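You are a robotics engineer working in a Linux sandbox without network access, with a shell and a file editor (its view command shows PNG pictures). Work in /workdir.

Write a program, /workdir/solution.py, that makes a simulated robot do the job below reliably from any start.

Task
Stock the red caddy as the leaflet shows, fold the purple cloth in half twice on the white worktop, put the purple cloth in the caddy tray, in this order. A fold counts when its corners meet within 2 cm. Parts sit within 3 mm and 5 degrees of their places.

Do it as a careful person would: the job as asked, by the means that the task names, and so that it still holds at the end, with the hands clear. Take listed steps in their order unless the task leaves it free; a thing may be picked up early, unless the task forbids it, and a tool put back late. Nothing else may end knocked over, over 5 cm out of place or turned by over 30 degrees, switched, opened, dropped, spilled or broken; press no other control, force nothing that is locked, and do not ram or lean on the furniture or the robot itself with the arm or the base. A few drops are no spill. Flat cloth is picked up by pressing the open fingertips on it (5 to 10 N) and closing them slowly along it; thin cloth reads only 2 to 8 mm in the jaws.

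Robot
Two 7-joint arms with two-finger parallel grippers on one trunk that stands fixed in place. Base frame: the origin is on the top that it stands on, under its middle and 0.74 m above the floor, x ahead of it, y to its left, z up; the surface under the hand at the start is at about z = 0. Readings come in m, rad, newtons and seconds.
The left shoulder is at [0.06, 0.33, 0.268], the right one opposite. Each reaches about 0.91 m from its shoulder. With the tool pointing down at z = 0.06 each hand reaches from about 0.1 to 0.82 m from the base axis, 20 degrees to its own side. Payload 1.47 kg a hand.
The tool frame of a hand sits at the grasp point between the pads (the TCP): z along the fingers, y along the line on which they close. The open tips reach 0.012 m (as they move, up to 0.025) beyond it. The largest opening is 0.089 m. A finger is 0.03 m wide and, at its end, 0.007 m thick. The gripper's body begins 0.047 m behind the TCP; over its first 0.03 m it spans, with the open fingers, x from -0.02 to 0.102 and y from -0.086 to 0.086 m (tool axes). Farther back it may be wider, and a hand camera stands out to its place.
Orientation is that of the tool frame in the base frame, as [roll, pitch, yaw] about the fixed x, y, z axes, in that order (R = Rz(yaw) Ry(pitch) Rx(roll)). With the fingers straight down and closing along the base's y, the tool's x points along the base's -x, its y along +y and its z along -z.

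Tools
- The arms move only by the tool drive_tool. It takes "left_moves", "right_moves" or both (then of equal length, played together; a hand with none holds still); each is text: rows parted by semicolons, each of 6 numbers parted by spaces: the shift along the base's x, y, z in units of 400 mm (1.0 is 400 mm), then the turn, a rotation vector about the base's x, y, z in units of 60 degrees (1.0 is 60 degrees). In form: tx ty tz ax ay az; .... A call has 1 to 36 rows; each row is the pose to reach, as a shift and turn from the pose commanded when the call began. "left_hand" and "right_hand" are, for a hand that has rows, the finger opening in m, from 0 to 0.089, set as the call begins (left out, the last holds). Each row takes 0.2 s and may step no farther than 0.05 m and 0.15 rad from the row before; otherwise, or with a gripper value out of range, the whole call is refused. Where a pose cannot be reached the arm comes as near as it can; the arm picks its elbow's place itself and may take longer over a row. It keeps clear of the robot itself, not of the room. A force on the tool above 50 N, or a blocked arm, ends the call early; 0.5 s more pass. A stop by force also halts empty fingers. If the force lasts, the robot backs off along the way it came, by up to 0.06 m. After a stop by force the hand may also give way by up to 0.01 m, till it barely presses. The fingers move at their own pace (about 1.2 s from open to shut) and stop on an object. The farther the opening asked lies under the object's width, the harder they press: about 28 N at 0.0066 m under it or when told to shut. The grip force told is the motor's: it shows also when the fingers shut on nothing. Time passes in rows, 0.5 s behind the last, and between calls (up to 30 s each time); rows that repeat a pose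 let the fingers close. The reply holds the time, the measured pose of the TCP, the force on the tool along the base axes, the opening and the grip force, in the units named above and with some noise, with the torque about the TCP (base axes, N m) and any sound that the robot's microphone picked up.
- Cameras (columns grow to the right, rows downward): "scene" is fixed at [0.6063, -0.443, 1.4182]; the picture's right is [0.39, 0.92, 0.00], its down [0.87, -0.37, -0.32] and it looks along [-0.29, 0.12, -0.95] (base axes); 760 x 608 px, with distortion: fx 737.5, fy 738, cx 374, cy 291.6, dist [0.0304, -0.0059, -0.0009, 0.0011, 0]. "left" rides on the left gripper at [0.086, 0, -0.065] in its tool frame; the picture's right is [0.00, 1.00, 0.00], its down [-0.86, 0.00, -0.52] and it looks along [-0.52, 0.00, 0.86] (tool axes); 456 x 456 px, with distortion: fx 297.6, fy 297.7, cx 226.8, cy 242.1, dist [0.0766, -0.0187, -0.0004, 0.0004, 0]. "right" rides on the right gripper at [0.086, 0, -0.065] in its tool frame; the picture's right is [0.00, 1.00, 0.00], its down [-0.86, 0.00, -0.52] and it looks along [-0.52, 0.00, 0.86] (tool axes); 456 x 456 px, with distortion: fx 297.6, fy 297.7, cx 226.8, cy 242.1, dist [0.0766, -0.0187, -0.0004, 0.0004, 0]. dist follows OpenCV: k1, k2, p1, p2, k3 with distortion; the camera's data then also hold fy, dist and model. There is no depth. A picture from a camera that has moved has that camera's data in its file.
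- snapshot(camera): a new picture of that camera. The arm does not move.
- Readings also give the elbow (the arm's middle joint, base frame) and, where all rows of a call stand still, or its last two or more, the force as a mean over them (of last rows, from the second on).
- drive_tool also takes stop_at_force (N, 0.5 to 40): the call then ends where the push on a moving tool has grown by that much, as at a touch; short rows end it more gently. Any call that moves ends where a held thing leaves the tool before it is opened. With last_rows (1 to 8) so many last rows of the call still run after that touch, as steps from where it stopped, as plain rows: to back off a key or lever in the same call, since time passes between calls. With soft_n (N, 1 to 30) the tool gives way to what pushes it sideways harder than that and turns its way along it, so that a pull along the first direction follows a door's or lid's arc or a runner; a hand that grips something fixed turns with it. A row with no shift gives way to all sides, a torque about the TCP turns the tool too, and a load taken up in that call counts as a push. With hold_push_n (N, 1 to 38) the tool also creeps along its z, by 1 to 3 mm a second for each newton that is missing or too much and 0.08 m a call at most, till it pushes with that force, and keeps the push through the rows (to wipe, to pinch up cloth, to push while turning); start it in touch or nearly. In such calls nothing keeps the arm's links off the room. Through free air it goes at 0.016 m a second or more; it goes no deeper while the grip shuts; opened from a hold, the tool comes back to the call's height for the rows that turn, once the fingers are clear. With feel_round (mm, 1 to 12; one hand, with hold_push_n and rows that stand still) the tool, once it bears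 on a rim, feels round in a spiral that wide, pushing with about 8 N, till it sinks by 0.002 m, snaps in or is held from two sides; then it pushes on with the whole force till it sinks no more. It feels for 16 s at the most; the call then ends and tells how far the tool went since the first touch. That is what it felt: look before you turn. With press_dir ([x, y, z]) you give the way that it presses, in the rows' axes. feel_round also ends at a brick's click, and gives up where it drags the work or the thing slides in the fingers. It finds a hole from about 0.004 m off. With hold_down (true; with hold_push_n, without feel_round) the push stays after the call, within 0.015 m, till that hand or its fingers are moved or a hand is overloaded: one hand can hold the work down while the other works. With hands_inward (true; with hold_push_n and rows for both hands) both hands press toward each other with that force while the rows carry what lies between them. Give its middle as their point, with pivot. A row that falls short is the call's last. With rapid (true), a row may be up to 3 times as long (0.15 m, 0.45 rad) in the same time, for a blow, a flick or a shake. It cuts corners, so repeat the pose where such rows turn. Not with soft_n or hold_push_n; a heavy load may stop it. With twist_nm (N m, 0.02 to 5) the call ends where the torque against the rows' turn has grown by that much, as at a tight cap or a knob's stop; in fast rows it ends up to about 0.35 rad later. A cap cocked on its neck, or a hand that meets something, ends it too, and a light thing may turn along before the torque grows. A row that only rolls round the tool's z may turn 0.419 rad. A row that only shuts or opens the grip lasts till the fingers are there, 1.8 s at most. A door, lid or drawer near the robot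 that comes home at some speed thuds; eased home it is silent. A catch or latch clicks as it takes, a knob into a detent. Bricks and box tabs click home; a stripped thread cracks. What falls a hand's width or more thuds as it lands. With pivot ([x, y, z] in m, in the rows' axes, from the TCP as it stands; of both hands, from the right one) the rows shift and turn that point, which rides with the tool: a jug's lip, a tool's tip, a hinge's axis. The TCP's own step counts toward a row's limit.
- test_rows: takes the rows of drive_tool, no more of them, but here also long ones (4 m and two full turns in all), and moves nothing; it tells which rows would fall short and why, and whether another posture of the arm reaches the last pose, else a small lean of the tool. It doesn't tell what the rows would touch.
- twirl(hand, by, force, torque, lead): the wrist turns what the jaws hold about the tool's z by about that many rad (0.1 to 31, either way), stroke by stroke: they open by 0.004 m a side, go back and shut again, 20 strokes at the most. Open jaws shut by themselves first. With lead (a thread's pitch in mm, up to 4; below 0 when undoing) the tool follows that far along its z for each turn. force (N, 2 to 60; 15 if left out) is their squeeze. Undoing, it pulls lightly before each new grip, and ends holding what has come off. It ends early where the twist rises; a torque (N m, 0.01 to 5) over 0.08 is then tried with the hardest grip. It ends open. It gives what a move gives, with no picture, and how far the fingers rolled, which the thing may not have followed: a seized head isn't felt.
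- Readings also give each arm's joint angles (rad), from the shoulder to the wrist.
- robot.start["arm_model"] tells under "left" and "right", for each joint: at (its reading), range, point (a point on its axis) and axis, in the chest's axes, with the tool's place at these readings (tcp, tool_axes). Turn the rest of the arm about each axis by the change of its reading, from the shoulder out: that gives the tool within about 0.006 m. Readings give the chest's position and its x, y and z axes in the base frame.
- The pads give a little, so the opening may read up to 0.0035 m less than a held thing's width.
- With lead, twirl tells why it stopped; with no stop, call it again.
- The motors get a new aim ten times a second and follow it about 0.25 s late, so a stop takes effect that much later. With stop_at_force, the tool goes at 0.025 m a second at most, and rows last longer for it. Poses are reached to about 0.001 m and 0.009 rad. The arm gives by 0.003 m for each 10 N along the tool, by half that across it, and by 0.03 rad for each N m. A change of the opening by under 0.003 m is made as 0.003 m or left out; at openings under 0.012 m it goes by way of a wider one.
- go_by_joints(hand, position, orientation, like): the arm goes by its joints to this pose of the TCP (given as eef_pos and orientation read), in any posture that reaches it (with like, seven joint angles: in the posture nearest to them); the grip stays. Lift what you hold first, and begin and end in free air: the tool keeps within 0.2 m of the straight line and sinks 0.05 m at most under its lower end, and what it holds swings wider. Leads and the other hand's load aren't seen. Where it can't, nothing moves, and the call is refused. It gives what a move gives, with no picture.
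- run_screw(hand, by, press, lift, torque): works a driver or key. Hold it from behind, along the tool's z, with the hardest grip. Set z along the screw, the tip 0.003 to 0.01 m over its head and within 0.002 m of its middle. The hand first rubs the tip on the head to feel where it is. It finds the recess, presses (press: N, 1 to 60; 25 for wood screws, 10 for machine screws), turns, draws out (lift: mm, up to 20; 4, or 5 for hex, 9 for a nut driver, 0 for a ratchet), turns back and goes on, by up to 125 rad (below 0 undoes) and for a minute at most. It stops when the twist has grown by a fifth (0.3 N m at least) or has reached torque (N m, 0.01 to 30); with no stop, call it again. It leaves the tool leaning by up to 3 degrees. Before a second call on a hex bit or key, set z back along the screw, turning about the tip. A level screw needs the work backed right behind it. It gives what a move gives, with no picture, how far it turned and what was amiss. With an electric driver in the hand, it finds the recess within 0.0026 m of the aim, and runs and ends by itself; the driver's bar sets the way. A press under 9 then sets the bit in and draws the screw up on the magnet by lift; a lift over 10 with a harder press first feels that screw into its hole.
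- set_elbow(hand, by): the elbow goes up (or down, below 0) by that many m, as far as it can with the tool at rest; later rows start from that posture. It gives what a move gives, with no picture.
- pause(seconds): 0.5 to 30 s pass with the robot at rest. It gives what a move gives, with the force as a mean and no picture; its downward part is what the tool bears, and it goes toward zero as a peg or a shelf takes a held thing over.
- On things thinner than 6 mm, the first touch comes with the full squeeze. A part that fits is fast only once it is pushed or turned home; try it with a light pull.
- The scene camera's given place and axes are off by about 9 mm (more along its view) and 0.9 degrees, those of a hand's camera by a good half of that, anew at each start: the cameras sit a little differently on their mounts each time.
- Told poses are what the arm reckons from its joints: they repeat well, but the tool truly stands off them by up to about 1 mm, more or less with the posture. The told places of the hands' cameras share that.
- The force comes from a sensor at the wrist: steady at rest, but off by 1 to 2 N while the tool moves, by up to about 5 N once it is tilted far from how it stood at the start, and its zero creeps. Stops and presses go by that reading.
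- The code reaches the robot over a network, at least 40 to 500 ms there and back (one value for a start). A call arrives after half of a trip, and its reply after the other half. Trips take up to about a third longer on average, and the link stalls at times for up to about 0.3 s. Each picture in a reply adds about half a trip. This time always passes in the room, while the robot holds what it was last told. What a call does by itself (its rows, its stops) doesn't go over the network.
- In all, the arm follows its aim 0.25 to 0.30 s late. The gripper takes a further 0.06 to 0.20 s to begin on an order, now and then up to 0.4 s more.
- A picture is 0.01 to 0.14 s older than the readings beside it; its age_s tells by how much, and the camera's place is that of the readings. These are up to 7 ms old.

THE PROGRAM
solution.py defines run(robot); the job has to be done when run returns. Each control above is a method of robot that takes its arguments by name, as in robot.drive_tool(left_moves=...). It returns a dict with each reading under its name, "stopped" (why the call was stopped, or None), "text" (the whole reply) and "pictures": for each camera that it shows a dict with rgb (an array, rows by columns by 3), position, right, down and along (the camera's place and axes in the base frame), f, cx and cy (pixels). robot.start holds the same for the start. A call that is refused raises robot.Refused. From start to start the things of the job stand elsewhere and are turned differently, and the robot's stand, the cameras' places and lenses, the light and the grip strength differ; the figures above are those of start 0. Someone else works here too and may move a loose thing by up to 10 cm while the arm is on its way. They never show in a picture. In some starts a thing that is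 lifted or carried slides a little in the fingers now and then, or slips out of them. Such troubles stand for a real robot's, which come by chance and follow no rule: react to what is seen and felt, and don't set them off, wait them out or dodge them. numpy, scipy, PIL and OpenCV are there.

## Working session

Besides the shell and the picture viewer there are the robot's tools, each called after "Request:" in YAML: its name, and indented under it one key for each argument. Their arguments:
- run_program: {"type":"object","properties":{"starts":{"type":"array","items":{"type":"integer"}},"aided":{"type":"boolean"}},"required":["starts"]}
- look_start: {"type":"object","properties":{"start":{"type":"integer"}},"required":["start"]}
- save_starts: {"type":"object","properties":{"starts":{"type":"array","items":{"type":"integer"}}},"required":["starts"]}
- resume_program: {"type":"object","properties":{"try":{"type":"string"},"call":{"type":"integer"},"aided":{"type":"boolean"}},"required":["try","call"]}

Start 0 reads:
time_s: 0.0
left_eef_pos: [0.4622, -0.0304, 0.3286]
left_orientation: [3.142, 0.0, -3.141]
left_ft_force: [0.0, 0.0, 0.0]
left_ft_torque: [0.0, 0.0, 0.0]
left_width: 0.0889
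left_gripper_force: 0.1
left_joint angles: [0.548, 0.22, 0.213, 1.484, -0.047, 1.442, -2.379]
left_elbow: [0.152, 0.261, 0.5429]
right_eef_pos: [0.0679, -0.7304, 0.3541]
right_orientation: [3.14, 0.0, 3.138]
right_ft_force: [0.0, 0.0, 0.0]
right_ft_torque: [0.0, 0.0, 0.0]
right_width: 0.0889
right_gripper_force: 0.0
right_joint angles: [-1.532, -0.26, -0.016, 1.95, -0.003, 1.454, 1.597]
right_elbow: [0.058, -0.306, 0.5651]
chest position: [0.0001, -0.0, 0.2681]
chest axes: [[1.0, -0.0002, 0.0], [0.0002, 1.0, 0.0], [0.0, 0.0, 1.0]]
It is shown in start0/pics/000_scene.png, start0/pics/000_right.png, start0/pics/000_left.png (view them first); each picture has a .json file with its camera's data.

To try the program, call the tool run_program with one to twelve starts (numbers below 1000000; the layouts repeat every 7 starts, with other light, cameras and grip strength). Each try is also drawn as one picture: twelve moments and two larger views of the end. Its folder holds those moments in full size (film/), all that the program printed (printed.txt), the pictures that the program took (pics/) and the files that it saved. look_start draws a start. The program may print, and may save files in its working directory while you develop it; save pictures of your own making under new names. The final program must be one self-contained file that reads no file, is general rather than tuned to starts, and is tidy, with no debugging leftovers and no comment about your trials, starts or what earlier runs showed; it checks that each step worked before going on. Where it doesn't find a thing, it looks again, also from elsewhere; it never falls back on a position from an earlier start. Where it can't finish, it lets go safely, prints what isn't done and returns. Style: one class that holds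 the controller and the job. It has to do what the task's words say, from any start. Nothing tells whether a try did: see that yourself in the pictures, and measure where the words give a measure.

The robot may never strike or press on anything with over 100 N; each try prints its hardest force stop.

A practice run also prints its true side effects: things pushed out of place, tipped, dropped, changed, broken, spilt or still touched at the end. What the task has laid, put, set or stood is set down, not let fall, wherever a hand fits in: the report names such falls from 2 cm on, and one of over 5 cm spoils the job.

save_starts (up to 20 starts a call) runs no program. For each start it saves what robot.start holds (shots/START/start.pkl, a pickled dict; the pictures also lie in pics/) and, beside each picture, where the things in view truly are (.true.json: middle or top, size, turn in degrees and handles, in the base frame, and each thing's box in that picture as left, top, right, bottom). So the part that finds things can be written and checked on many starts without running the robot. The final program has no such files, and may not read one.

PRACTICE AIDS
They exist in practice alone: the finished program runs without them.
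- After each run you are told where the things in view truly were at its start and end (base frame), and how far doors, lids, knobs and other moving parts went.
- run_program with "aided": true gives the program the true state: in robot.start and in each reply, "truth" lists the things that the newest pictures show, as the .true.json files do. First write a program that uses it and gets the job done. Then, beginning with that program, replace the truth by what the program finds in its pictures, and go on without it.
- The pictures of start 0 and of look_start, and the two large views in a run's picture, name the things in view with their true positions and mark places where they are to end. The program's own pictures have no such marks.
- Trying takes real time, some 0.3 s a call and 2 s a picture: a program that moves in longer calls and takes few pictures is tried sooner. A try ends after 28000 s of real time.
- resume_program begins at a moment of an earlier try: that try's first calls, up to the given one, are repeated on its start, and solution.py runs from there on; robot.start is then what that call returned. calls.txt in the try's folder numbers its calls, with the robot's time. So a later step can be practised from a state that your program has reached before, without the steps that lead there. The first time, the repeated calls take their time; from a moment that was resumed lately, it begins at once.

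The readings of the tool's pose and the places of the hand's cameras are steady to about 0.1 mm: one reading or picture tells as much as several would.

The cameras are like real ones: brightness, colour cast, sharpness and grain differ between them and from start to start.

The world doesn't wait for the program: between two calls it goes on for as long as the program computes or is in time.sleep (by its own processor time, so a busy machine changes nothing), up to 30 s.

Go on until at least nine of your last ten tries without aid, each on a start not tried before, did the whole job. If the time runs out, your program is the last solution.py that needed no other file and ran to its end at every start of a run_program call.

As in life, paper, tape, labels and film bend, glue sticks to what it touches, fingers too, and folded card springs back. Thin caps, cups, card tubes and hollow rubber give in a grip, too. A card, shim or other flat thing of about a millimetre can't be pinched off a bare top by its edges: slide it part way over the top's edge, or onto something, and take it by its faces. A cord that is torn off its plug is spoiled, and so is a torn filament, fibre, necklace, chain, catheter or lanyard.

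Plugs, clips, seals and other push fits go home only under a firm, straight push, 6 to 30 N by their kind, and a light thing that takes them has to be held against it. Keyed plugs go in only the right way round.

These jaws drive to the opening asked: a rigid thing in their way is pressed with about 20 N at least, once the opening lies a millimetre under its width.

```bash
cd /workdir; ls -laR . | head -50; cat start0/pics/*.json; nproc; free -g; python3 -V; pip list 2>/dev/null
```

```text
.:
total 16
drwxr-xr-x  4 agent agent 4096 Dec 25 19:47 .
drwxr-xr-x 22 root  root  4096 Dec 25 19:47 ..
drwxr-xr-x  2 agent agent 4096 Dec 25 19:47 pics
drwxr-xr-x  3 agent agent 4096 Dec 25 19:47 start0

./pics:
total 8
drwxr-xr-x 2 agent agent 4096 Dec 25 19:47 .
drwxr-xr-x 4 agent agent 4096 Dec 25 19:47 ..

./start0:
total 12
drwxr-xr-x 3 agent agent 4096 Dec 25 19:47 .
drwxr-xr-x 4 agent agent 4096 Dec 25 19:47 ..
drwxr-xr-x 2 agent agent 4096 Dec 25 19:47 pics

./start0/pics:
total 1136
drwxr-xr-x 2 agent agent   4096 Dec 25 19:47 .
drwxr-xr-x 3 agent agent   4096 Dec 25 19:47 ..
-rw-r--r-- 1 agent agent    277 Jan  1  1970 000_left.json
-rw-r--r-- 1 agent agent 245113 Jan  1  1970 000_left.png
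-rw-r--r-- 1 agent agent    276 Jan  1  1970 000_right.json
-rw-r--r-- 1 agent agent 264900 Jan  1  1970 000_right.png
-rw-r--r-- 1 agent agent    276 Jan  1  1970 000_scene.json
-rw-r--r-- 1 agent agent 627575 Jan  1  1970 000_scene.png
{"position": [0.3752, -0.0302, 0.3931], "right": [-0.0002, 1.0, -0.0005], "down": [0.8556, 0.0005, 0.5177], "along": [0.5177, -0.0004, -0.8556], "f": 297.6, "cx": 226.8, "cy": 242.1, "fy": 297.7, "dist": [0.0766, -0.0187, -0.0004, 0.0004, 0], "model": "radial", "age_s": 0.042}{"position": [-0.0181, -0.7312, 0.4177], "right": [0.0026, 1.0, 0.0015], "down": [0.8552, -0.003, 0.5182], "along": [0.5182, -0.0001, -0.8552], "f": 297.6, "cx": 226.8, "cy": 242.1, "fy": 297.7, "dist": [0.0766, -0.0187, -0.0004, 0.0004, 0], "model": "radial", "age_s": 0.028}{"position": [0.6063, -0.443, 1.4182], "right": [0.3853, 0.9228, 0.0], "down": [0.8744, -0.3651, -0.3196], "along": [-0.2949, 0.1231, -0.9476], "f": 737.5, "cx": 374.0, "cy": 291.6, "fy": 738.0, "dist": [0.0304, -0.0059, -0.0009, 0.0011, 0], "model": "radial", "age_s": 0.032}2
               total        used        free      shared  buff/cache   available
Mem:               3           0           3           0           0           3
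Swap:              0           0           0
Python 3.13.15
```

View /workdir/start0/pics/000_scene.png

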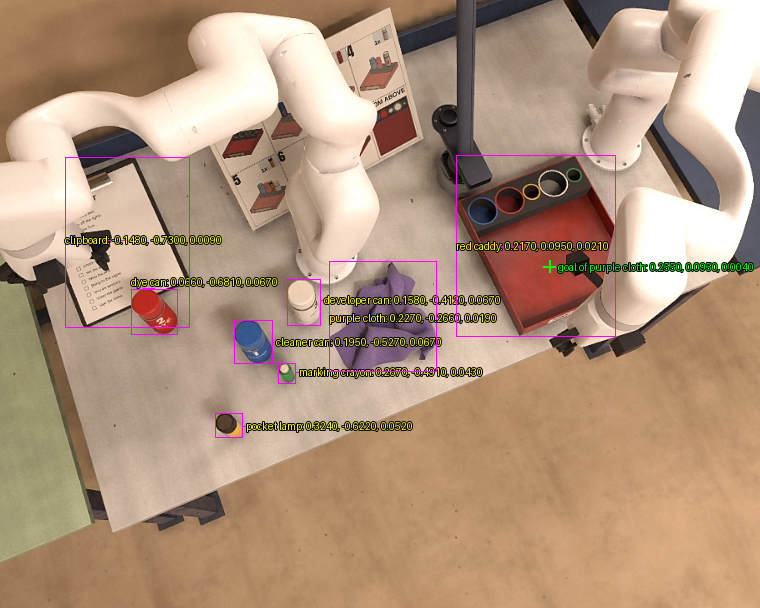

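View /workdir/start0/pics/000_right.png

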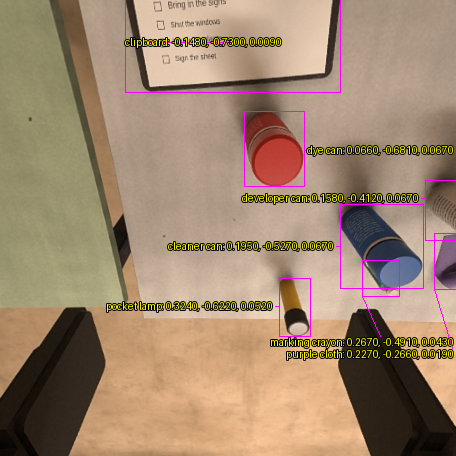

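View /workdir/start0/pics/000_left.png

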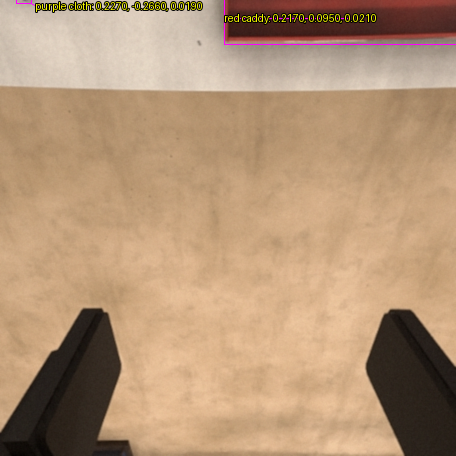

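Request:
save_starts:
  starts: [0,1,2,3,4,5,6,7,8,9,10,11,12,13,14,15,16,17,18,19]

```text
shots/0: start.pkl, pics/000_scene.true.json, pics/000_right.true.json, pics/000_left.true.json
shots/1: start.pkl, pics/000_scene.true.json, pics/000_right.true.json, pics/000_left.true.json
shots/2: start.pkl, pics/000_scene.true.json, pics/000_right.true.json, pics/000_left.true.json
shots/3: start.pkl, pics/000_scene.true.json, pics/000_right.true.json, pics/000_left.true.json
shots/4: start.pkl, pics/000_scene.true.json, pics/000_right.true.json, pics/000_left.true.json
shots/5: start.pkl, pics/000_scene.true.json, pics/000_right.true.json, pics/000_left.true.json
shots/6: start.pkl, pics/000_scene.true.json, pics/000_right.true.json, pics/000_left.true.json
shots/7: start.pkl, pics/000_scene.true.json, pics/000_right.true.json, pics/000_left.true.json
shots/8: start.pkl, pics/000_scene.true.json, pics/000_right.true.json, pics/000_left.true.json
shots/9: start.pkl, pics/000_scene.true.json, pics/000_right.true.json, pics/000_left.true.json
shots/10: start.pkl, pics/000_scene.true.json, pics/000_right.true.json, pics/000_left.true.json
shots/11: start.pkl, pics/000_scene.true.json, pics/000_right.true.json, pics/000_left.true.json
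shots/12: start.pkl, pics/000_scene.true.json, pics/000_right.true.json, pics/000_left.true.json
shots/13: start.pkl, pics/000_scene.true.json, pics/000_right.true.json, pics/000_left.true.json
shots/14: start.pkl, pics/000_scene.true.json, pics/000_right.true.json, pics/000_left.true.json
shots/15: start.pkl, pics/000_scene.true.json, pics/000_right.true.json, pics/000_left.true.json
shots/16: start.pkl, pics/000_scene.true.json, pics/000_right.true.json, pics/000_left.true.json
shots/17: start.pkl, pics/000_scene.true.json, pics/000_right.true.json, pics/000_left.true.json
shots/18: start.pkl, pics/000_scene.true.json, pics/000_right.true.json, pics/000_left.true.json
shots/19: start.pkl, pics/000_scene.true.json, pics/000_right.true.json, pics/000_left.true.json
```

Request:
look_start:
  start: 1

```text
time_s: 0.0
left_eef_pos: [0.4559, -0.0794, 0.2679]
left_orientation: [3.141, 0.002, 3.14]
left_ft_force: [0.0, 0.0, 0.0]
left_ft_torque: [0.0, 0.0, 0.0]
left_width: 0.0888
left_gripper_force: 0.1
left_joint angles: [0.764, 0.321, 0.047, 1.513, -0.016, 1.306, -2.33]
left_elbow: [0.161, 0.2301, 0.5287]
right_eef_pos: [0.0683, -0.7301, 0.3553]
right_orientation: [3.141, 0.002, 3.142]
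right_ft_force: [0.0, 0.0, 0.0]
right_ft_torque: [0.0, 0.0, 0.0]
right_width: 0.0888
right_gripper_force: 0.0
right_joint angles: [-1.529, -0.26, -0.017, 1.948, -0.003, 1.456, 1.595]
right_elbow: [0.0581, -0.305, 0.565]
chest position: [-0.0001, -0.0001, 0.2682]
chest axes: [[1.0, -0.0002, 0.0], [0.0002, 1.0, 0.0], [0.0, 0.0, 1.0]]
pictures: runs/002_start1/pics/000_scene.png, runs/002_start1/pics/000_right.png, runs/002_start1/pics/000_left.png
```

```bash
cd /workdir; ls shots/0 shots/0/pics; cat shots/0/pics/000_scene.true.json; python3 -c "
import pickle
d=pickle.load(open('shots/0/start.pkl','rb'))
for k,v in d.items():
    if k=='pictures':
        for c,p in v.items(): print(c,{a:(b if a!='rgb' else b.shape) for a,b in p.items()})
    else: print(k,repr(v))
"; python3 -c "
import numpy, scipy, cv2, PIL; print(numpy.__version__, scipy.__version__, cv2.__version__, PIL.__version__)
try:
    import matplotlib; print('mpl')
except Exception as e: print(e)
try:
    import mujoco; print('mj')
except Exception as e: print(e)
"
```

```text
shots/0:
pics
start.pkl

shots/0/pics:
000_left.json
000_left.png
000_left.true.json
000_right.json
000_right.png
000_right.true.json
000_scene.json
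000_scene.png
000_scene.true.json
{"time_s": 0.0, "things": [{"name": "cleaner can", "centre": [0.195, -0.527, 0.067], "size": [0.052, 0.052, 0.134], "yaw": 83.0, "tilt": 0, "foot_top_z": [0.0, 0.134], "box": [234, 320, 272, 363]}, {"name": "dye can", "centre": [0.066, -0.681, 0.067], "size": [0.052, 0.052, 0.134], "yaw": 103.0, "tilt": 0, "foot_top_z": [0.0, 0.134], "box": [131, 289, 177, 334]}, {"name": "developer can", "centre": [0.158, -0.412, 0.067], "size": [0.052, 0.052, 0.134], "yaw": 142.0, "tilt": 0, "foot_top_z": [0.0, 0.134], "box": [287, 279, 320, 325]}, {"name": "pocket lamp", "centre": [0.324, -0.622, 0.052], "size": [0.034, 0.034, 0.104], "yaw": 75.0, "tilt": 0, "foot_top_z": [0.0, 0.104], "box": [215, 413, 242, 437]}, {"name": "marking crayon", "centre": [0.267, -0.491, 0.043], "size": [0.024, 0.024, 0.086], "yaw": 96.0, "tilt": 0, "foot_top_z": [0.0, 0.086], "box": [278, 363, 295, 383]}, {"name": "purple cloth", "centre": [0.227, -0.266, 0.019], "corners": [[0.313, -0.36, 0.019], [0.315, -0.201, 0.019], [0.13, -0.217, 0.018], [0.223, -0.389, 0.002]], "top_z": 0.061, "own_corners": [[0.198, -0.319, 0.001], [0.143, -0.22, 0.001], [0.334, -0.243, 0.001], [0.223, -0.389, 0.002]], "lies_open": 0.28, "box": [329, 261, 436, 371]}, {"name": "caddy tray", "top": [0.255, 0.095, 0.004], "size": [0.26, 0.218], "yaw": 90.0}, {"name": "clipboard", "centre": [-0.148, -0.73, 0.009], "size": [0.228, 0.32, 0.018], "yaw": 94.0, "tilt": 0, "foot_top_z": [0.0, 0.018], "box": [65, 157, 189, 327]}, {"name": "red caddy", "centre": [0.217, 0.095, 0.021], "size": [0.268, 0.3, 0.042], "yaw": 90.0, "tilt": 0, "foot_top_z": [0.0, 0.042], "box": [456, 155, 615, 336]}]}stopped None
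text 'time_s: 0.0\nleft_eef_pos: [0.4622, -0.0304, 0.3286]\nleft_orientation: [3.142, 0.0, -3.141]\nleft_ft_force: [0.0, 0.0, 0.0]\nleft_ft_torque: [0.0, 0.0, 0.0]\nleft_width: 0.0889\nleft_gripper_force: 0.1\nleft_joint angles: [0.548, 0.22, 0.213, 1.484, -0.047, 1.442, -2.379]\nleft_elbow: [0.152, 0.261, 0.5429]\nright_eef_pos: [0.0679, -0.7304, 0.3541]\nright_orientation: [3.14, 0.0, 3.138]\nright_ft_force: [0.0, 0.0, 0.0]\nright_ft_torque: [0.0, 0.0, 0.0]\nright_width: 0.0889\nright_gripper_force: 0.0\nright_joint angles: [-1.532, -0.26, -0.016, 1.95, -0.003, 1.454, 1.597]\nright_elbow: [0.058, -0.306, 0.5651]\nchest position: [0.0001, -0.0, 0.2681]\nchest axes: [[1.0, -0.0002, 0.0], [0.0002, 1.0, 0.0], [0.0, 0.0, 1.0]]'
time_s 0.0
left_eef_pos [0.4622, -0.0304, 0.3286]
left_orientation [3.142, 0.0, -3.141]
left_ft_force [0.0, 0.0, 0.0]
left_ft_torque [0.0, 0.0, 0.0]
left_width 0.0889
left_gripper_force 0.1
left_joint angles [0.548, 0.22, 0.213, 1.484, -0.047, 1.442, -2.379]
left_elbow [0.152, 0.261, 0.5429]
right_eef_pos [0.0679, -0.7304, 0.3541]
right_orientation [3.14, 0.0, 3.138]
right_ft_force [0.0, 0.0, 0.0]
right_ft_torque [0.0, 0.0, 0.0]
right_width 0.0889
right_gripper_force 0.0
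right_joint angles [-1.532, -0.26, -0.016, 1.95, -0.003, 1.454, 1.597]
right_elbow [0.058, -0.306, 0.5651]
chest position [0.0001, -0.0, 0.2681]
chest axes [[1.0, -0.0002, 0.0], [0.0002, 1.0, 0.0], [0.0, 0.0, 1.0]]
scene {'position': array([ 0.6063, -0.443 ,  1.4182]), 'right': array([0.3853, 0.9228, 0.    ]), 'down': array([ 0.8744, -0.3651, -0.3196]), 'along': array([-0.2949,  0.1231, -0.9476]), 'f': 737.5, 'cx': 374.0, 'cy': 291.6, 'fy': 738.0, 'dist': array([ 0.0304, -0.0059, -0.0009,  0.0011,  0.    ]), 'model': 'radial', 'age_s': 0.032, 'rgb': (608, 760, 3)}
right {'position': array([-0.0181, -0.7312,  0.4177]), 'right': array([0.0026, 1.    , 0.0015]), 'down': array([ 0.8552, -0.003 ,  0.5182]), 'along': array([ 5.182e-01, -1.000e-04, -8.552e-01]), 'f': 297.6, 'cx': 226.8, 'cy': 242.1, 'fy': 297.7, 'dist': array([ 0.0766, -0.0187, -0.0004,  0.0004,  0.    ]), 'model': 'radial', 'age_s': 0.028, 'rgb': (456, 456, 3)}
left {'position': array([ 0.3752, -0.0302,  0.3931]), 'right': array([-2.e-04,  1.e+00, -5.e-04]), 'down': array([8.556e-01, 5.000e-04, 5.177e-01]), 'along': array([ 5.177e-01, -4.000e-04, -8.556e-01]), 'f': 297.6, 'cx': 226.8, 'cy': 242.1, 'fy': 297.7, 'dist': array([ 0.0766, -0.0187, -0.0004,  0.0004,  0.    ]), 'model': 'radial', 'age_s': 0.042, 'rgb': (456, 456, 3)}
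arm_model {'left': {'at': [0.54838, 0.22061, 0.2131, 1.4837, -0.04695, 1.44164, -2.37871], 'range': [[-3.05433, 3.05433], [-2.02458, 2.05949], [-3.05433, 3.05433], [-0.05236, 3.15905], [-3.05433, 3.05433], [-1.65806, 3.10669], [-3.05433, 3.05433]], 'point': [[0.06, 0.33, 0.0], [0.06, 0.33, 0.0], [0.1147, 0.2966, 0.2859], [0.1517, 0.261, 0.2747], [0.407, 0.0221, 0.3075], [0.407, 0.0221, 0.3075], [0.462, -0.0304, 0.2106]], 'axis': [[0.0, 0.0, -1.0], [0.5212, 0.8534, 0.0], [-0.1868, 0.1141, -0.9758], [0.6856, 0.7265, -0.0463], [-0.7172, 0.685, 0.1283], [0.6907, 0.7231, 0.0002], [-0.0005, 0.0001, 1.0]], 'slides': [False, False, False, False, False, False, False], 'tcp': [0.4621, -0.0304, 0.0608], 'tool_axes': [[-1.0, -0.0004, -0.0005], [-0.0004, 1.0, -0.0001], [0.0005, -0.0001, -1.0]]}, 'right': {'at': [-1.53327, -0.25918, -0.01553, 1.94901, -0.00314, 1.45368, 1.59628], 'range': [[-3.05433, 3.05433], [-2.02458, 2.05949], [-3.05433, 3.05433], [-0.05236, 3.15905], [-3.05433, 3.05433], [-1.65806, 3.10669], [-3.05433, 3.05433]], 'point': [[0.06, -0.33, 0.0], [0.06, -0.33, 0.0], [0.0572, -0.2549, 0.2832], [0.0583, -0.3057, 0.2967], [0.066, -0.6549, 0.333], [0.066, -0.6549, 0.333], [0.0678, -0.7307, 0.2358]], 'axis': [[0.0, 0.0, 1.0], [0.9993, 0.0375, 0.0], [-0.0096, 0.2562, 0.9666], [0.9997, 0.0226, 0.004], [0.0229, -0.9927, -0.1187], [0.9997, 0.0229, 0.0009], [0.0008, 0.0019, -1.0]], 'slides': [False, False, False, False, False, False, False], 'tcp': [0.068, -0.7304, 0.086], 'tool_axes': [[-1.0, 0.0025, -0.0008], [0.0025, 1.0, 0.0019], [0.0008, 0.0019, -1.0]]}}
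2.3.5 1.16.1 4.12.0 12.3.0
No module named 'matplotlib'
mj
```

```bash
cd /workdir; mkdir -p v; python3 -c "
from PIL import Image
ims=[Image.open(f'shots/{i}/pics/000_scene.png') for i in range(8)]
for k in range(2):
    W=Image.new('RGB',(1520,1216))
    for j in range(4): W.paste(ims[4*k+j],((j%2)*760,(j//2)*608))
    W.save(f'v/m{k}.png')
"
```

```text
(no output)
```

View /workdir/v/m0.png

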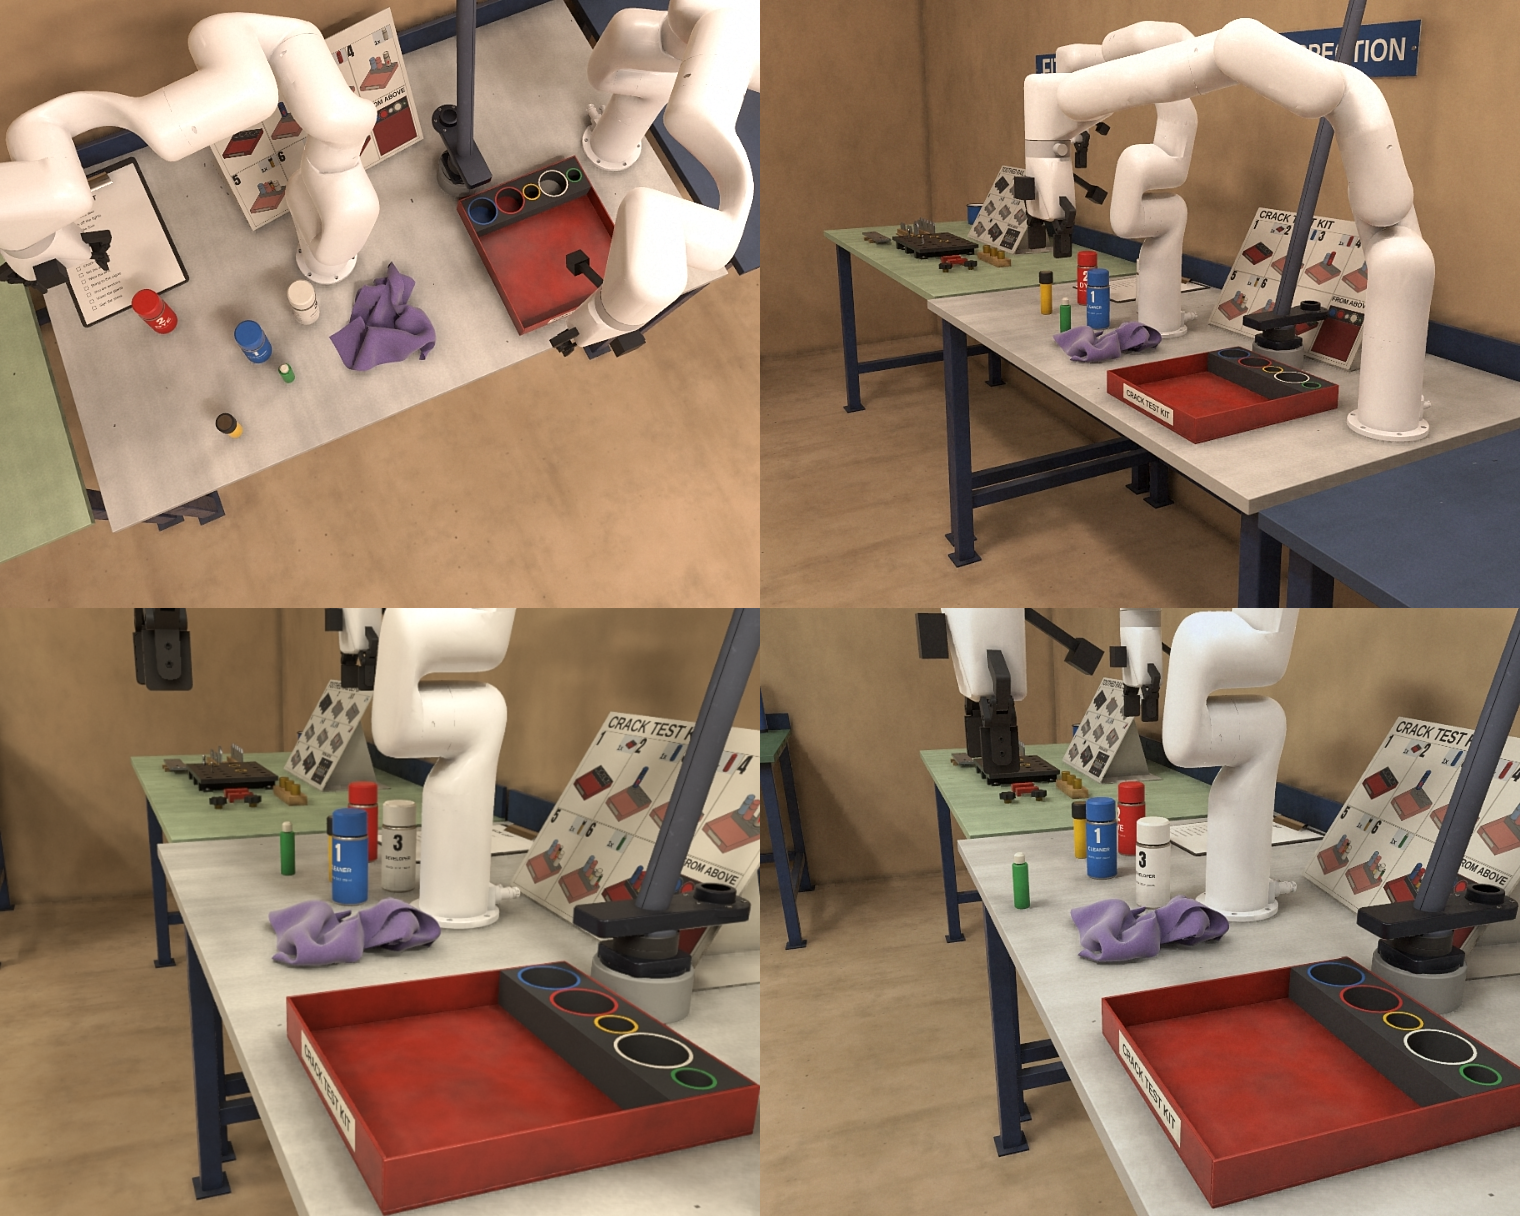

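View /workdir/v/m1.png

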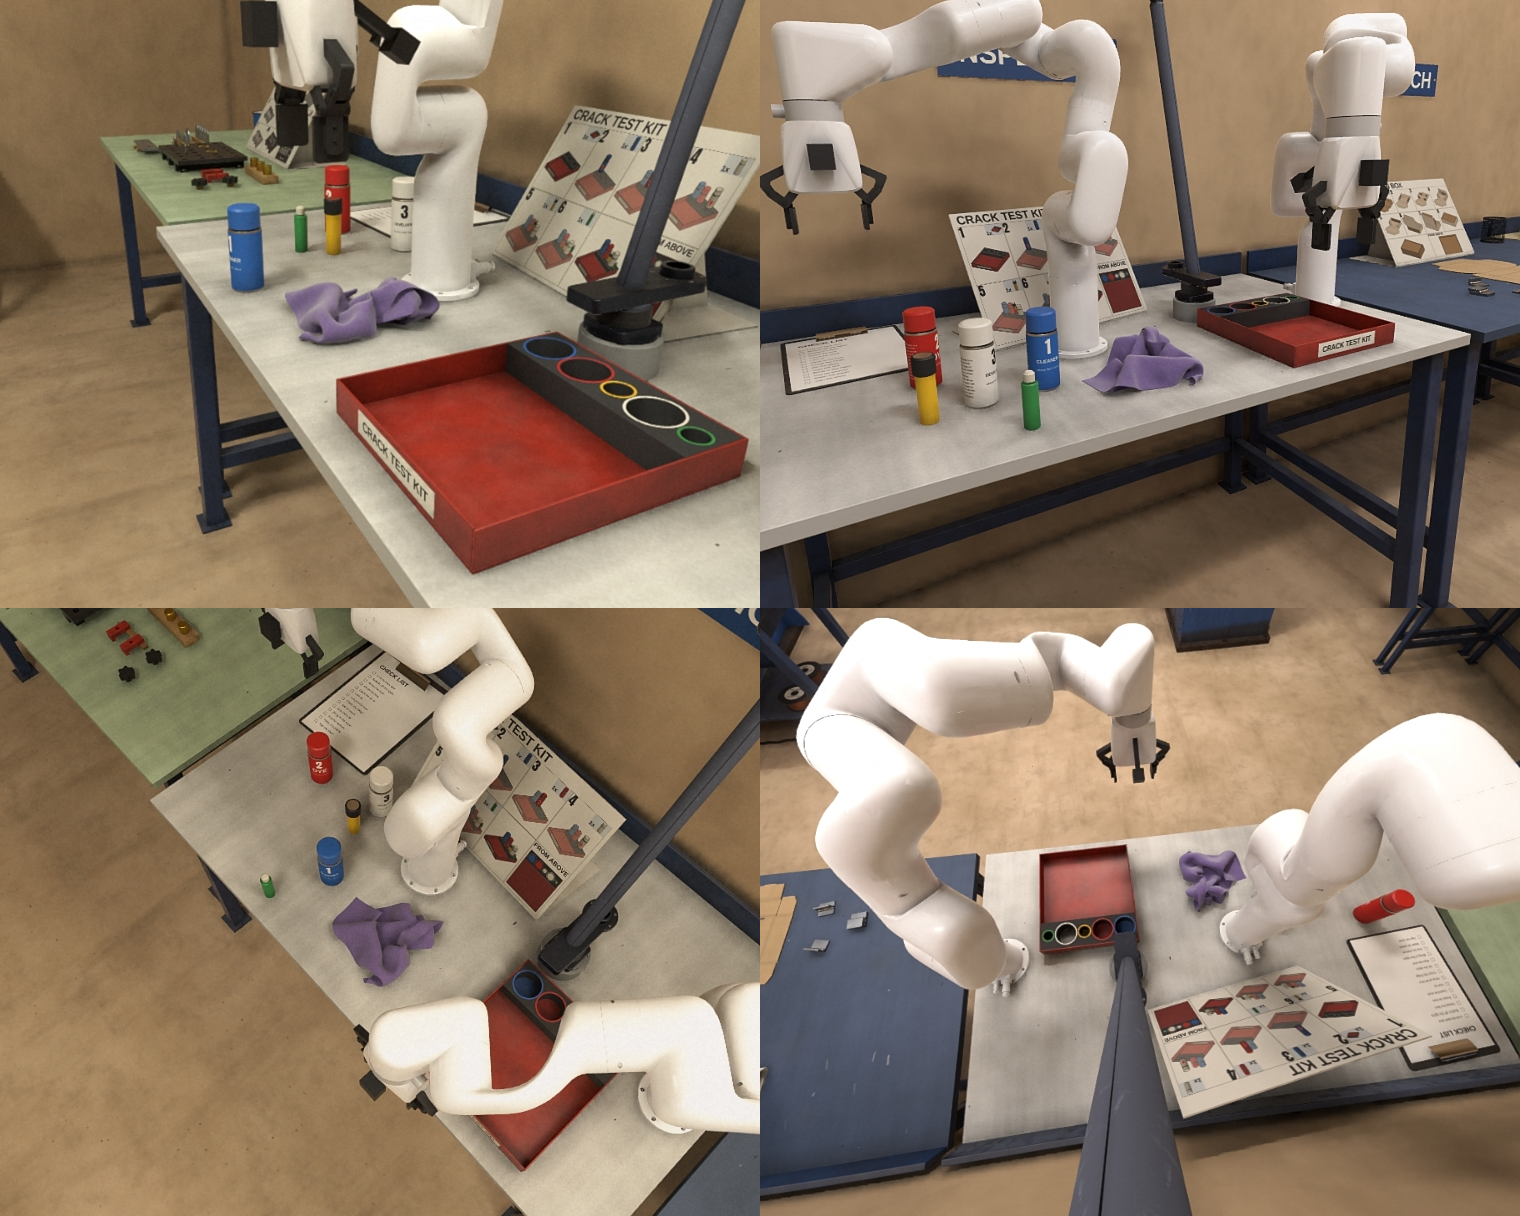

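```bash
cd /workdir; python3 -c "
from PIL import Image
ims=[Image.open(f'shots/{i}/pics/000_scene.png').resize((507,405)) for i in range(8,20)]
W=Image.new('RGB',(1521,1620))
for j in range(12): W.paste(ims[j],((j%3)*507,(j//3)*405))
W.save(f'v/m0.png')
"
```

```text
(no output)
```

View /workdir/v/m0.png

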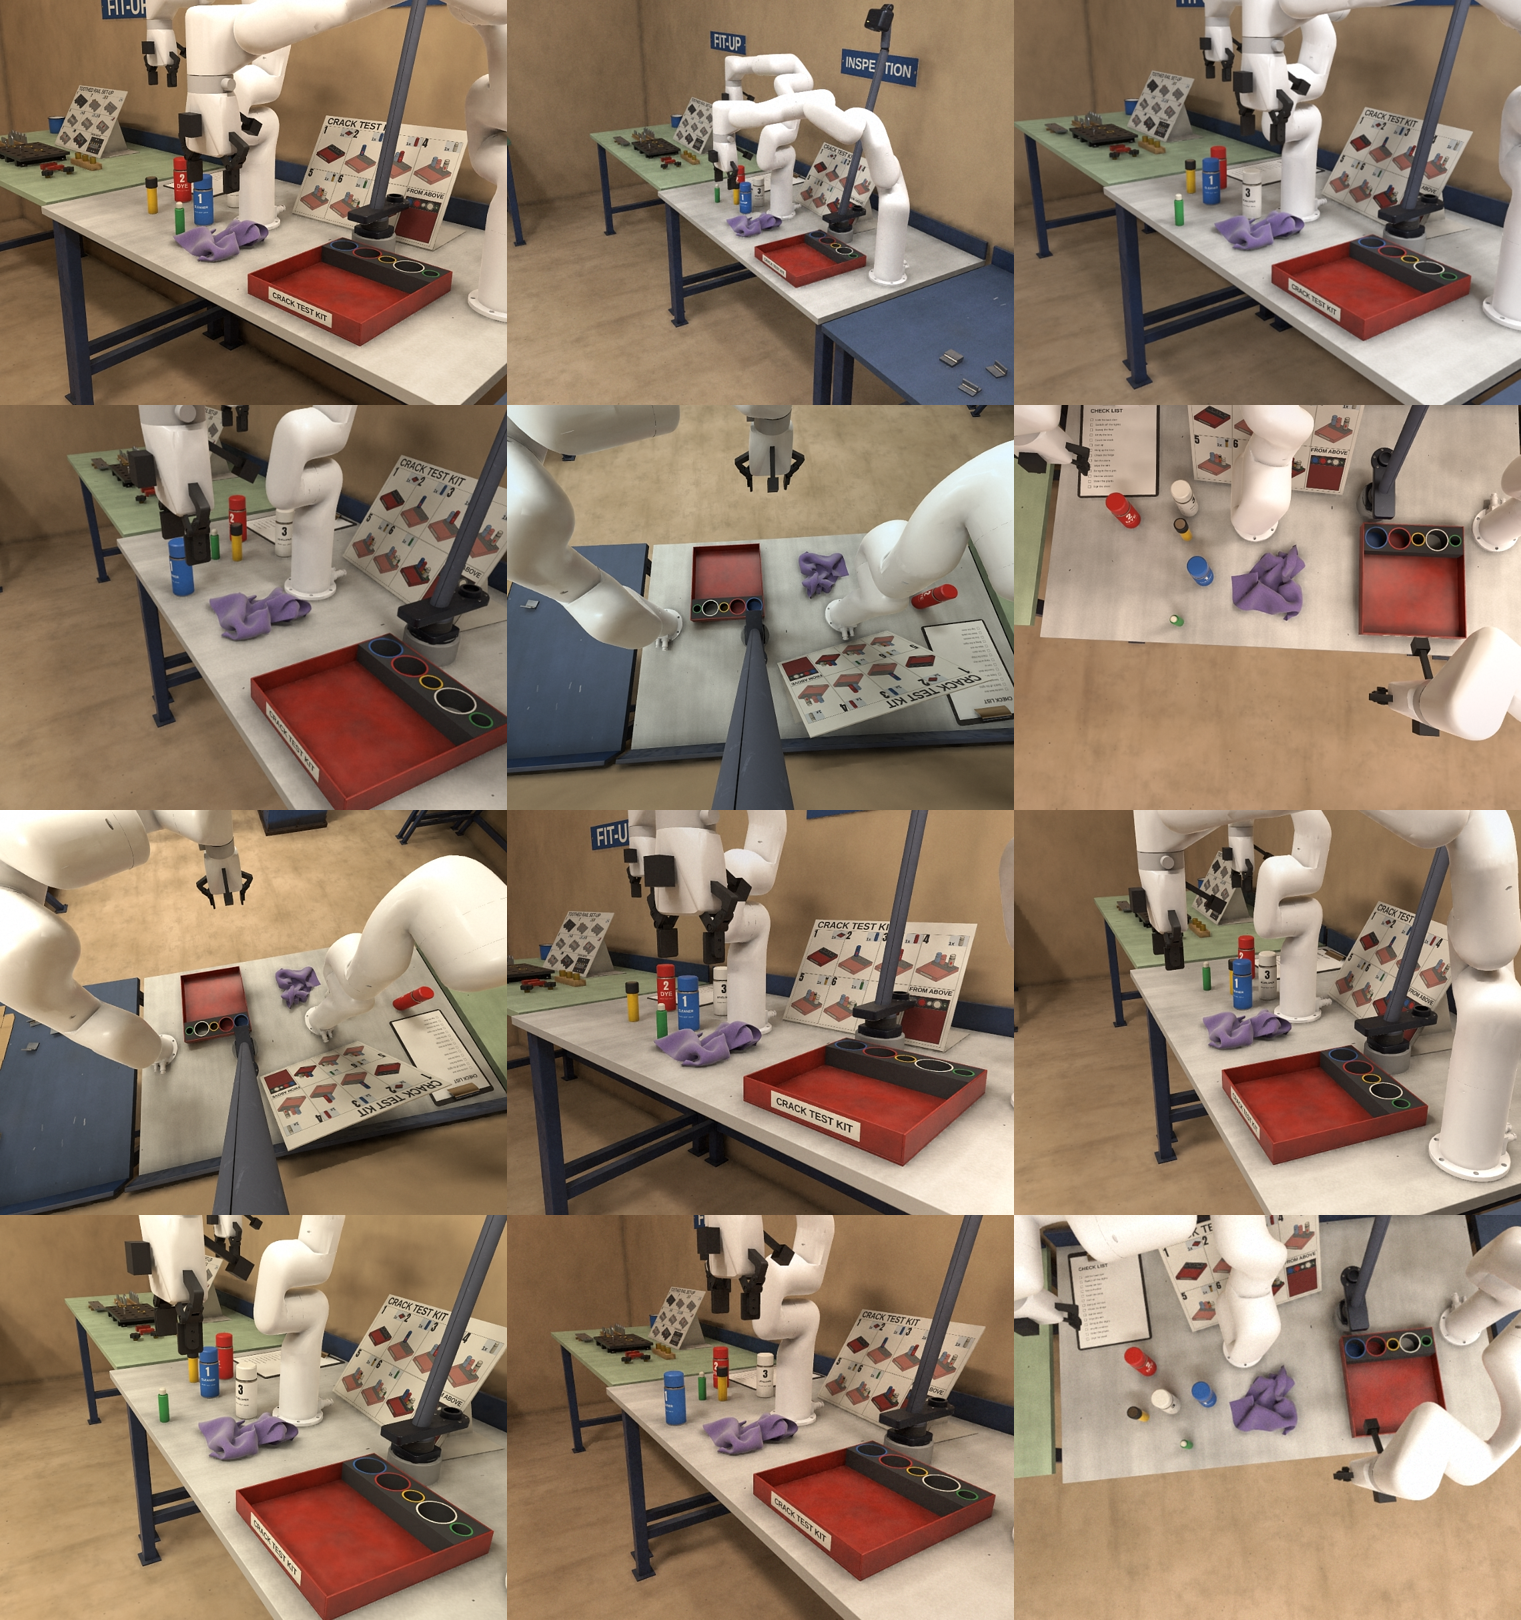

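```bash
cd /workdir; mkdir -p dev; cat > dev/base0.py <<'EOF'
import numpy as np, cv2, pickle, time
from scipy.spatial.transform import Rotation as Rot
np.set_printoptions(precision=4, suppress=True, linewidth=160)
def down(psi, tilt=0.0, toward=0.0):
    c,s=np.cos(np.radians(psi)),np.sin(np.radians(psi))
    R=np.array([[c,s,0],[s,-c,0],[0,0,-1.]])
    t=np.radians(toward)
    return Rot.from_rotvec(np.radians(tilt)*np.array([np.sin(t),-np.cos(t),0])).as_matrix()@R
class B:
    def __init__(s,robot):
        s.r=robot; s.last=robot.start; s.n=0; s.log=[]
        s.cmd={h:s.pose(h) for h in('left','right')}
    def pose(s,h):
        return np.array(s.last[h+'_eef_pos']),Rot.from_euler('xyz',s.last[h+'_orientation']).as_matrix()
    def snap(s,c,tag=''):
        r=s.r.snapshot(camera=c); p=r['pictures'][c]
        d=dict(p); d['truth']=r.get('truth'); d['state']={k:v for k,v in s.last.items() if k not in('pictures','text')}
        pickle.dump(d,open(f's{s.n:03d}_{c}{tag}.pkl','wb')); s.n+=1
        return p
    def cloth(s,r=None):
        for t in (r or s.last).get('truth') or []:
            if t['name']=='purple cloth': return t
    def path(s,ways,step=0.045,turn=0.14,grip={},hold=0,quiet=False,**kw):
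        # ways: {hand:[(p,R),...]}
        rows={h:[] for h in ways}; cur={h:s.cmd[h] for h in ways}
        for k in range(len(next(iter(ways.values())))):
            n=1; seg={}
            for h in ways:
                p,R=ways[h][k]; p=np.array(p,float); R=cur[h][1] if R is None else R
                rv=Rot.from_matrix(R@cur[h][1].T).as_rotvec(); seg[h]=(cur[h][0],p-cur[h][0],cur[h][1],rv)
                n=max(n,int(np.ceil(np.linalg.norm(p-cur[h][0])/step)),int(np.ceil(np.linalg.norm(rv)/turn))); cur[h]=(p,R)
            for h in ways:
                p0,d,R0,rv=seg[h]
                rows[h]+=[(p0+d*i/n,Rot.from_rotvec(rv*i/n).as_matrix()@R0) for i in range(1,n+1)]
        for h in rows: rows[h]+=[rows[h][-1]]*hold
        N=len(next(iter(rows.values())))
        for a in range(0,N,36):
            args=dict(kw)
            for h in rows:
                p0,R0=s.cmd[h]; prev=np.zeros(3); L=[]
                for p,R in rows[h][a:a+36]:
                    rv=Rot.from_matrix(R@R0.T).as_rotvec(); n=np.linalg.norm(rv)
                    if n>1e-6:
                        alt=rv-2*np.pi*rv/n
                        if np.linalg.norm(alt-prev)<np.linalg.norm(rv-prev): rv=alt
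                    prev=rv
                    L.append(' '.join(f'{v:.5f}' for v in np.r_[(p-p0)/0.4,rv/np.radians(60)]))
                args[h+'_moves']='; '.join(L)
                if h in grip: args[h+'_hand']=grip[h]
            t=time.time()
            s.last=s.r.drive_tool(**args)
            for h in rows:
                s.cmd[h]=rows[h][a:a+36][-1]
                if s.last['stopped'] or 'hold_push_n' in kw or 'soft_n' in kw: s.cmd[h]=s.pose(h)
                if not quiet: print(f"t={s.last['time_s']:.1f} {h} to {rows[h][a:a+36][-1][0]} at {s.last[h+'_eef_pos']} rot_err {np.linalg.norm(Rot.from_matrix(s.pose(h)[1]@rows[h][a:a+36][-1][1].T).as_rotvec()):.3f} F {s.last[h+'_ft_force']} w {s.last[h+'_width']} q {s.last[h+'_joint angles']} stop {s.last['stopped']}")
            if s.last['stopped']: break
        return s.last
    def go(s,h,p,R=None,w=None,**kw):
        return s.path({h:[(p,R)]},grip={} if w is None else {h:w},**kw)
    def grip(s,h,w,**kw):
        return s.go(h,s.cmd[h][0],w=w,**kw)
EOF
cat > dev/e1.py <<'EOF'
def run(robot):
    b=B(robot)
    print(dir(robot))
    r=b.go('right',[0.2,-0.6,0.33],down(180))
    print(r.keys(), r['pictures'].keys()); print(r['text'])
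    b.snap('right')
    b.go('right',[0.25,-0.6,0.33],down(90))
    b.go('right',[0.3,-0.55,0.33],down(0))
    b.snap('right')
    b.go('left',[0.3,0.0,0.33],down(-90))
    b.go('left',[0.2,-0.05,0.3],down(20))
    b.snap('left')
    b.go('left',[0.12,-0.14,0.28],down(30,25,210))
    b.snap('left')
    b.go('left',[0.2,0.1,0.2],down(0))
    b.snap('left')
    b.go('left',[0.25,0.2,0.33],down(0))
    b.go('right',[0.26,-0.27,0.25],down(0,30,0))
    b.snap('right')
    b.go('right',[0.26,-0.27,0.13],down(0,20,0))
    r=robot.snapshot(camera='scene'); print(r.keys(), r['text'])
    b.snap('right')
EOF
cat > mk.sh <<'EOF'
#!/bin/bash
cat "$@" > /workdir/solution.py
EOF
chmod +x mk.sh; ./mk.sh dev/base0.py dev/e1.py
```

```text
(no output)
```

Request:
run_program:
  starts: [5]
  aided: true

```text
start 5: the program ran to its end; ended at 24 s after 18 calls; force stops 0; side effects: none; picture: runs/003_start5/film.png
truly, at the start (base frame, m): cleaner can middle [0.207, -0.451, 0.067], turned 92.0 degrees; dye can middle [0.094, -0.624, 0.067], turned 150.0 degrees; developer can middle [0.216, -0.559, 0.067], turned 142.0 degrees; pocket lamp middle [0.242, -0.643, 0.052], turned 64.0 degrees; marking crayon middle [0.339, -0.518, 0.043], turned 58.0 degrees; purple cloth middle [0.227, -0.266, 0.019], its own corners [[0.198, -0.319, 0.001], [0.143, -0.22, 0.001], [0.334, -0.243, 0.001], [0.223, -0.389, 0.002]], 28% lying open; white worktop top [0.044, -0.24, 0.0], turned 90.0 degrees; caddy tray top [0.255, 0.095, 0.004], turned 90.0 degrees; clipboard middle [-0.148, -0.73, 0.009], turned 94.0 degrees; red caddy middle [0.217, 0.095, 0.021], turned 90.0 degrees
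truly, at the end (base frame, m): cleaner can middle [0.207, -0.451, 0.067], turned 92.0 degrees; dye can middle [0.094, -0.624, 0.067], turned 150.0 degrees; developer can middle [0.216, -0.559, 0.067], turned 142.0 degrees; pocket lamp middle [0.242, -0.643, 0.052], turned 64.0 degrees; marking crayon middle [0.339, -0.518, 0.043], turned 58.0 degrees; purple cloth middle [0.227, -0.266, 0.019], its own corners [[0.198, -0.319, 0.001], [0.143, -0.22, 0.001], [0.334, -0.243, 0.001], [0.223, -0.389, 0.002]], 28% lying open; white worktop top [0.044, -0.24, 0.0], turned 90.0 degrees; caddy tray top [0.255, 0.095, 0.004], turned 90.0 degrees; red caddy middle [0.217, 0.095, 0.021], turned 90.0 degrees; leaflet middle [-0.145, -0.298, 0.133], turned 103.0 degrees
', 'right_elbow', "right joints allow a turn about the tool's z of", 'chest position', 'chest axes', 'truth', 'pictures']) dict_keys([])
time_s: 1.9
left_eef_pos: [0.4608, -0.0425, 0.246]
left_orientation: [3.142, 0.0, -3.141]
left_ft_force: [-0.1, 0.0, 0.0]
left_ft_torque: [-0.01, -0.01, 0.0]
left_width: 0.0888
left_gripper_force: 0.0
left_joint angles: [0.555, 0.255, 0.22, 1.676, -0.059, 1.218, -2.353]
left_elbow: [0.159, 0.255, 0.539]
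right_eef_pos: [0.2002, -0.5997, 0.3297]
right_orientation: [-3.14, -0.002, 3.141]
right_ft_force: [-0.5, -0.1, 0.2]
right_ft_torque: [0.0, -0.07, 0.0]
right_width: 0.0888
right_gripper_force: 0.0
right_joint angles: [-1.372, -0.613, 0.202, 2.285, 0.115, 1.461, 1.923]
right_elbow: [0.0448, -0.2039, 0.5371]
right joints allow a turn about the tool's z of: [2.094, -6.283]
chest position: [-0.0, -0.0001, 0.268]
chest axes: [[1.0, 0.0001, 0.0], [-0.0001, 1.0, 0.0], [0.0, 0.0, 1.0]]
t=5.5 right to [ 0.25 -0.6   0.33] at [0.2503, -0.6002, 0.3291] rot_err 0.004 F [-0.4, 0.3, 0.0] w 0.0888 q [-2.309, -0.967, 0.819, 2.164, 0.649, 1.721, 3.06] stop None
t=7.2 right to [ 0.3  -0.55  0.33] at [0.2665, -0.5828, 0.3298] rot_err 1.044 F [-0.5, 0.0, -0.4] w 0.0888 q [-3.061, -1.669, 0.567, 2.054, 1.052, 2.482, 3.061] stop None
t=10.7 left to [ 0.3  -0.    0.33] at [0.3002, 0.0005, 0.3292] rot_err 0.004 F [0.6, 0.1, 0.2] w 0.0888 q [0.6, -0.257, 0.298, 2.005, 0.072, 1.381, -0.695] stop None
t=14.3 left to [ 0.2  -0.05  0.3 ] at [0.1994, -0.05, 0.3] rot_err 0.003 F [0.7, 0.3, 0.2] w 0.0888 q [0.424, -0.335, 0.686, 2.089, 0.215, 1.323, 1.381] stop None
t=16.3 left to [ 0.12 -0.14  0.28] at [0.1201, -0.1402, 0.2804] rot_err 0.004 F [0.3, -0.2, 0.6] w 0.0888 q [0.483, -0.129, 0.737, 2.054, 0.564, 1.169, 1.518] stop None
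t=18.6 left to [0.2 0.1 0.2] at [0.2004, 0.1004, 0.1998] rot_err 0.003 F [0.4, 0.0, -0.1] w 0.0888 q [0.529, -0.771, 0.438, 2.709, 0.326, 1.176, 0.719] stop None
t=20.5 left to [0.25 0.2  0.33] at [0.2495, 0.2003, 0.3303] rot_err 0.004 F [0.6, 0.0, -0.3] w 0.0888 q [0.424, -0.873, 0.103, 2.431, 0.082, 1.578, 0.49] stop None
t=22.0 right to [ 0.26 -0.27  0.25] at [0.2462, -0.4419, 0.2896] rot_err 1.073 F [-0.1, -0.4, 0.2] w 0.0888 q [-2.766, -1.831, 0.346, 2.517, 0.833, 2.588, 3.033] stop None
t=23.3 right to [ 0.26 -0.27  0.13] at [0.2464, -0.4425, 0.2636] rot_err 1.050 F [0.0, -0.3, -0.1] w 0.0888 q [-2.726, -1.922, 0.396, 2.573, 0.864, 2.578, 3.061] stop None
dict_keys(['stopped', 'text', 'taken', 'truth', 'pictures']) taken
```

```bash
cd /workdir; ls -R runs/003_start5; cat runs/003_start5/calls.txt | cut -c1-200; head -c 1500 runs/003_start5/printed.txt
```

```text
runs/003_start5:
calls.txt
film
film.png
pics
printed.txt
s000_right.pkl
s001_right.pkl
s002_left.pkl
s003_left.pkl
s004_left.pkl
s005_right.pkl
s006_right.pkl
solution.py

runs/003_start5/film:
00_0s.png
01_5s.png
02_5s.png
03_11s.png
04_11s.png
05_16s.png
06_16s.png
07_22s.png
08_22s.png
09_24s.png
10_24s.png
11_24s.png

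runs/003_start5/pics:
000_left.json
000_left.png
000_right.json
000_right.png
000_scene.json
000_scene.png
002_right.json
002_right.png
006_right.json
006_right.png
010_left.json
010_left.png
013_left.json
013_left.png
015_left.json
015_left.png
019_right.json
019_right.png
021_scene.json
021_scene.png
022_right.json
022_right.png
1 1.9 s drive_tool
2 2.2 s snapshot
3 5.5 s drive_tool
4 7.2 s drive_tool
5 7.4 s snapshot
6 10.7 s drive_tool
7 14.3 s drive_tool
8 14.5 s snapshot
9 16.3 s drive_tool
10 16.5 s snapshot
11 18.6 s drive_tool
12 18.8 s snapshot
13 20.5 s drive_tool
14 22.0 s drive_tool
15 22.2 s snapshot
16 23.3 s drive_tool
17 23.6 s snapshot
18 23.9 s snapshot
['Refused', '__class__', '__delattr__', '__dict__', '__dir__', '__doc__', '__eq__', '__firstlineno__', '__format__', '__ge__', '__getattr__', '__getattribute__', '__getstate__', '__gt__', '__hash__', '__init__', '__init_subclass__', '__le__', '__lt__', '__module__', '__ne__', '__new__', '__reduce__', '__reduce_ex__', '__repr__', '__setattr__', '__sizeof__', '__static_attributes__', '__str__', '__subclasshook__', '__weakref__', '_answer', '_n', 'start']
t=1.9 right to [ 0.2  -0.6   0.33] at [0.2002, -0.5997, 0.3297] rot_err 0.003 F [-0.5, -0.1, 0.2] w 0.0888 q [-1.372, -0.613, 0.202, 2.285, 0.115, 1.461, 1.923] stop None
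dict_keys(['stopped', 'text', 'time_s', 'left_eef_pos', 'left_orientation', 'left_ft_force', 'left_ft_torque', 'left_width', 'left_gripper_force', 'left_joint angles', 'left_elbow', 'right_eef_pos', 'right_orientation', 'right_ft_force', 'right_ft_torque', 'right_width', 'right_gripper_force', 'right_joint angles', 'right_elbow', "right joints allow a turn about the tool's z of", 'chest position', 'chest axes', 'truth', 'pictures']) dict_keys([])
time_s: 1.9
left_eef_pos: [0.4608, -0.0425, 0.246]
left_orientation: [3.142, 0.0, -3.141]
left_ft_force: [-0.1, 0.0, 0.0]
left_ft_torque: [-0.01, -0.01, 0.0]
left_width: 0.0888
left_gripper_force: 0.0
left_joint angles: [0.555, 0.255, 0.22, 1.676, -0.059, 1.218, -2.353]
left_elbow: [0.159, 0.255, 0.539]
right_eef_pos: [0.2002, -0.5997, 0.3297]
right_orientation: [-3.14, -0.002, 3.141]
right_ft_force: [-0.5, -0.1, 0.2]
```

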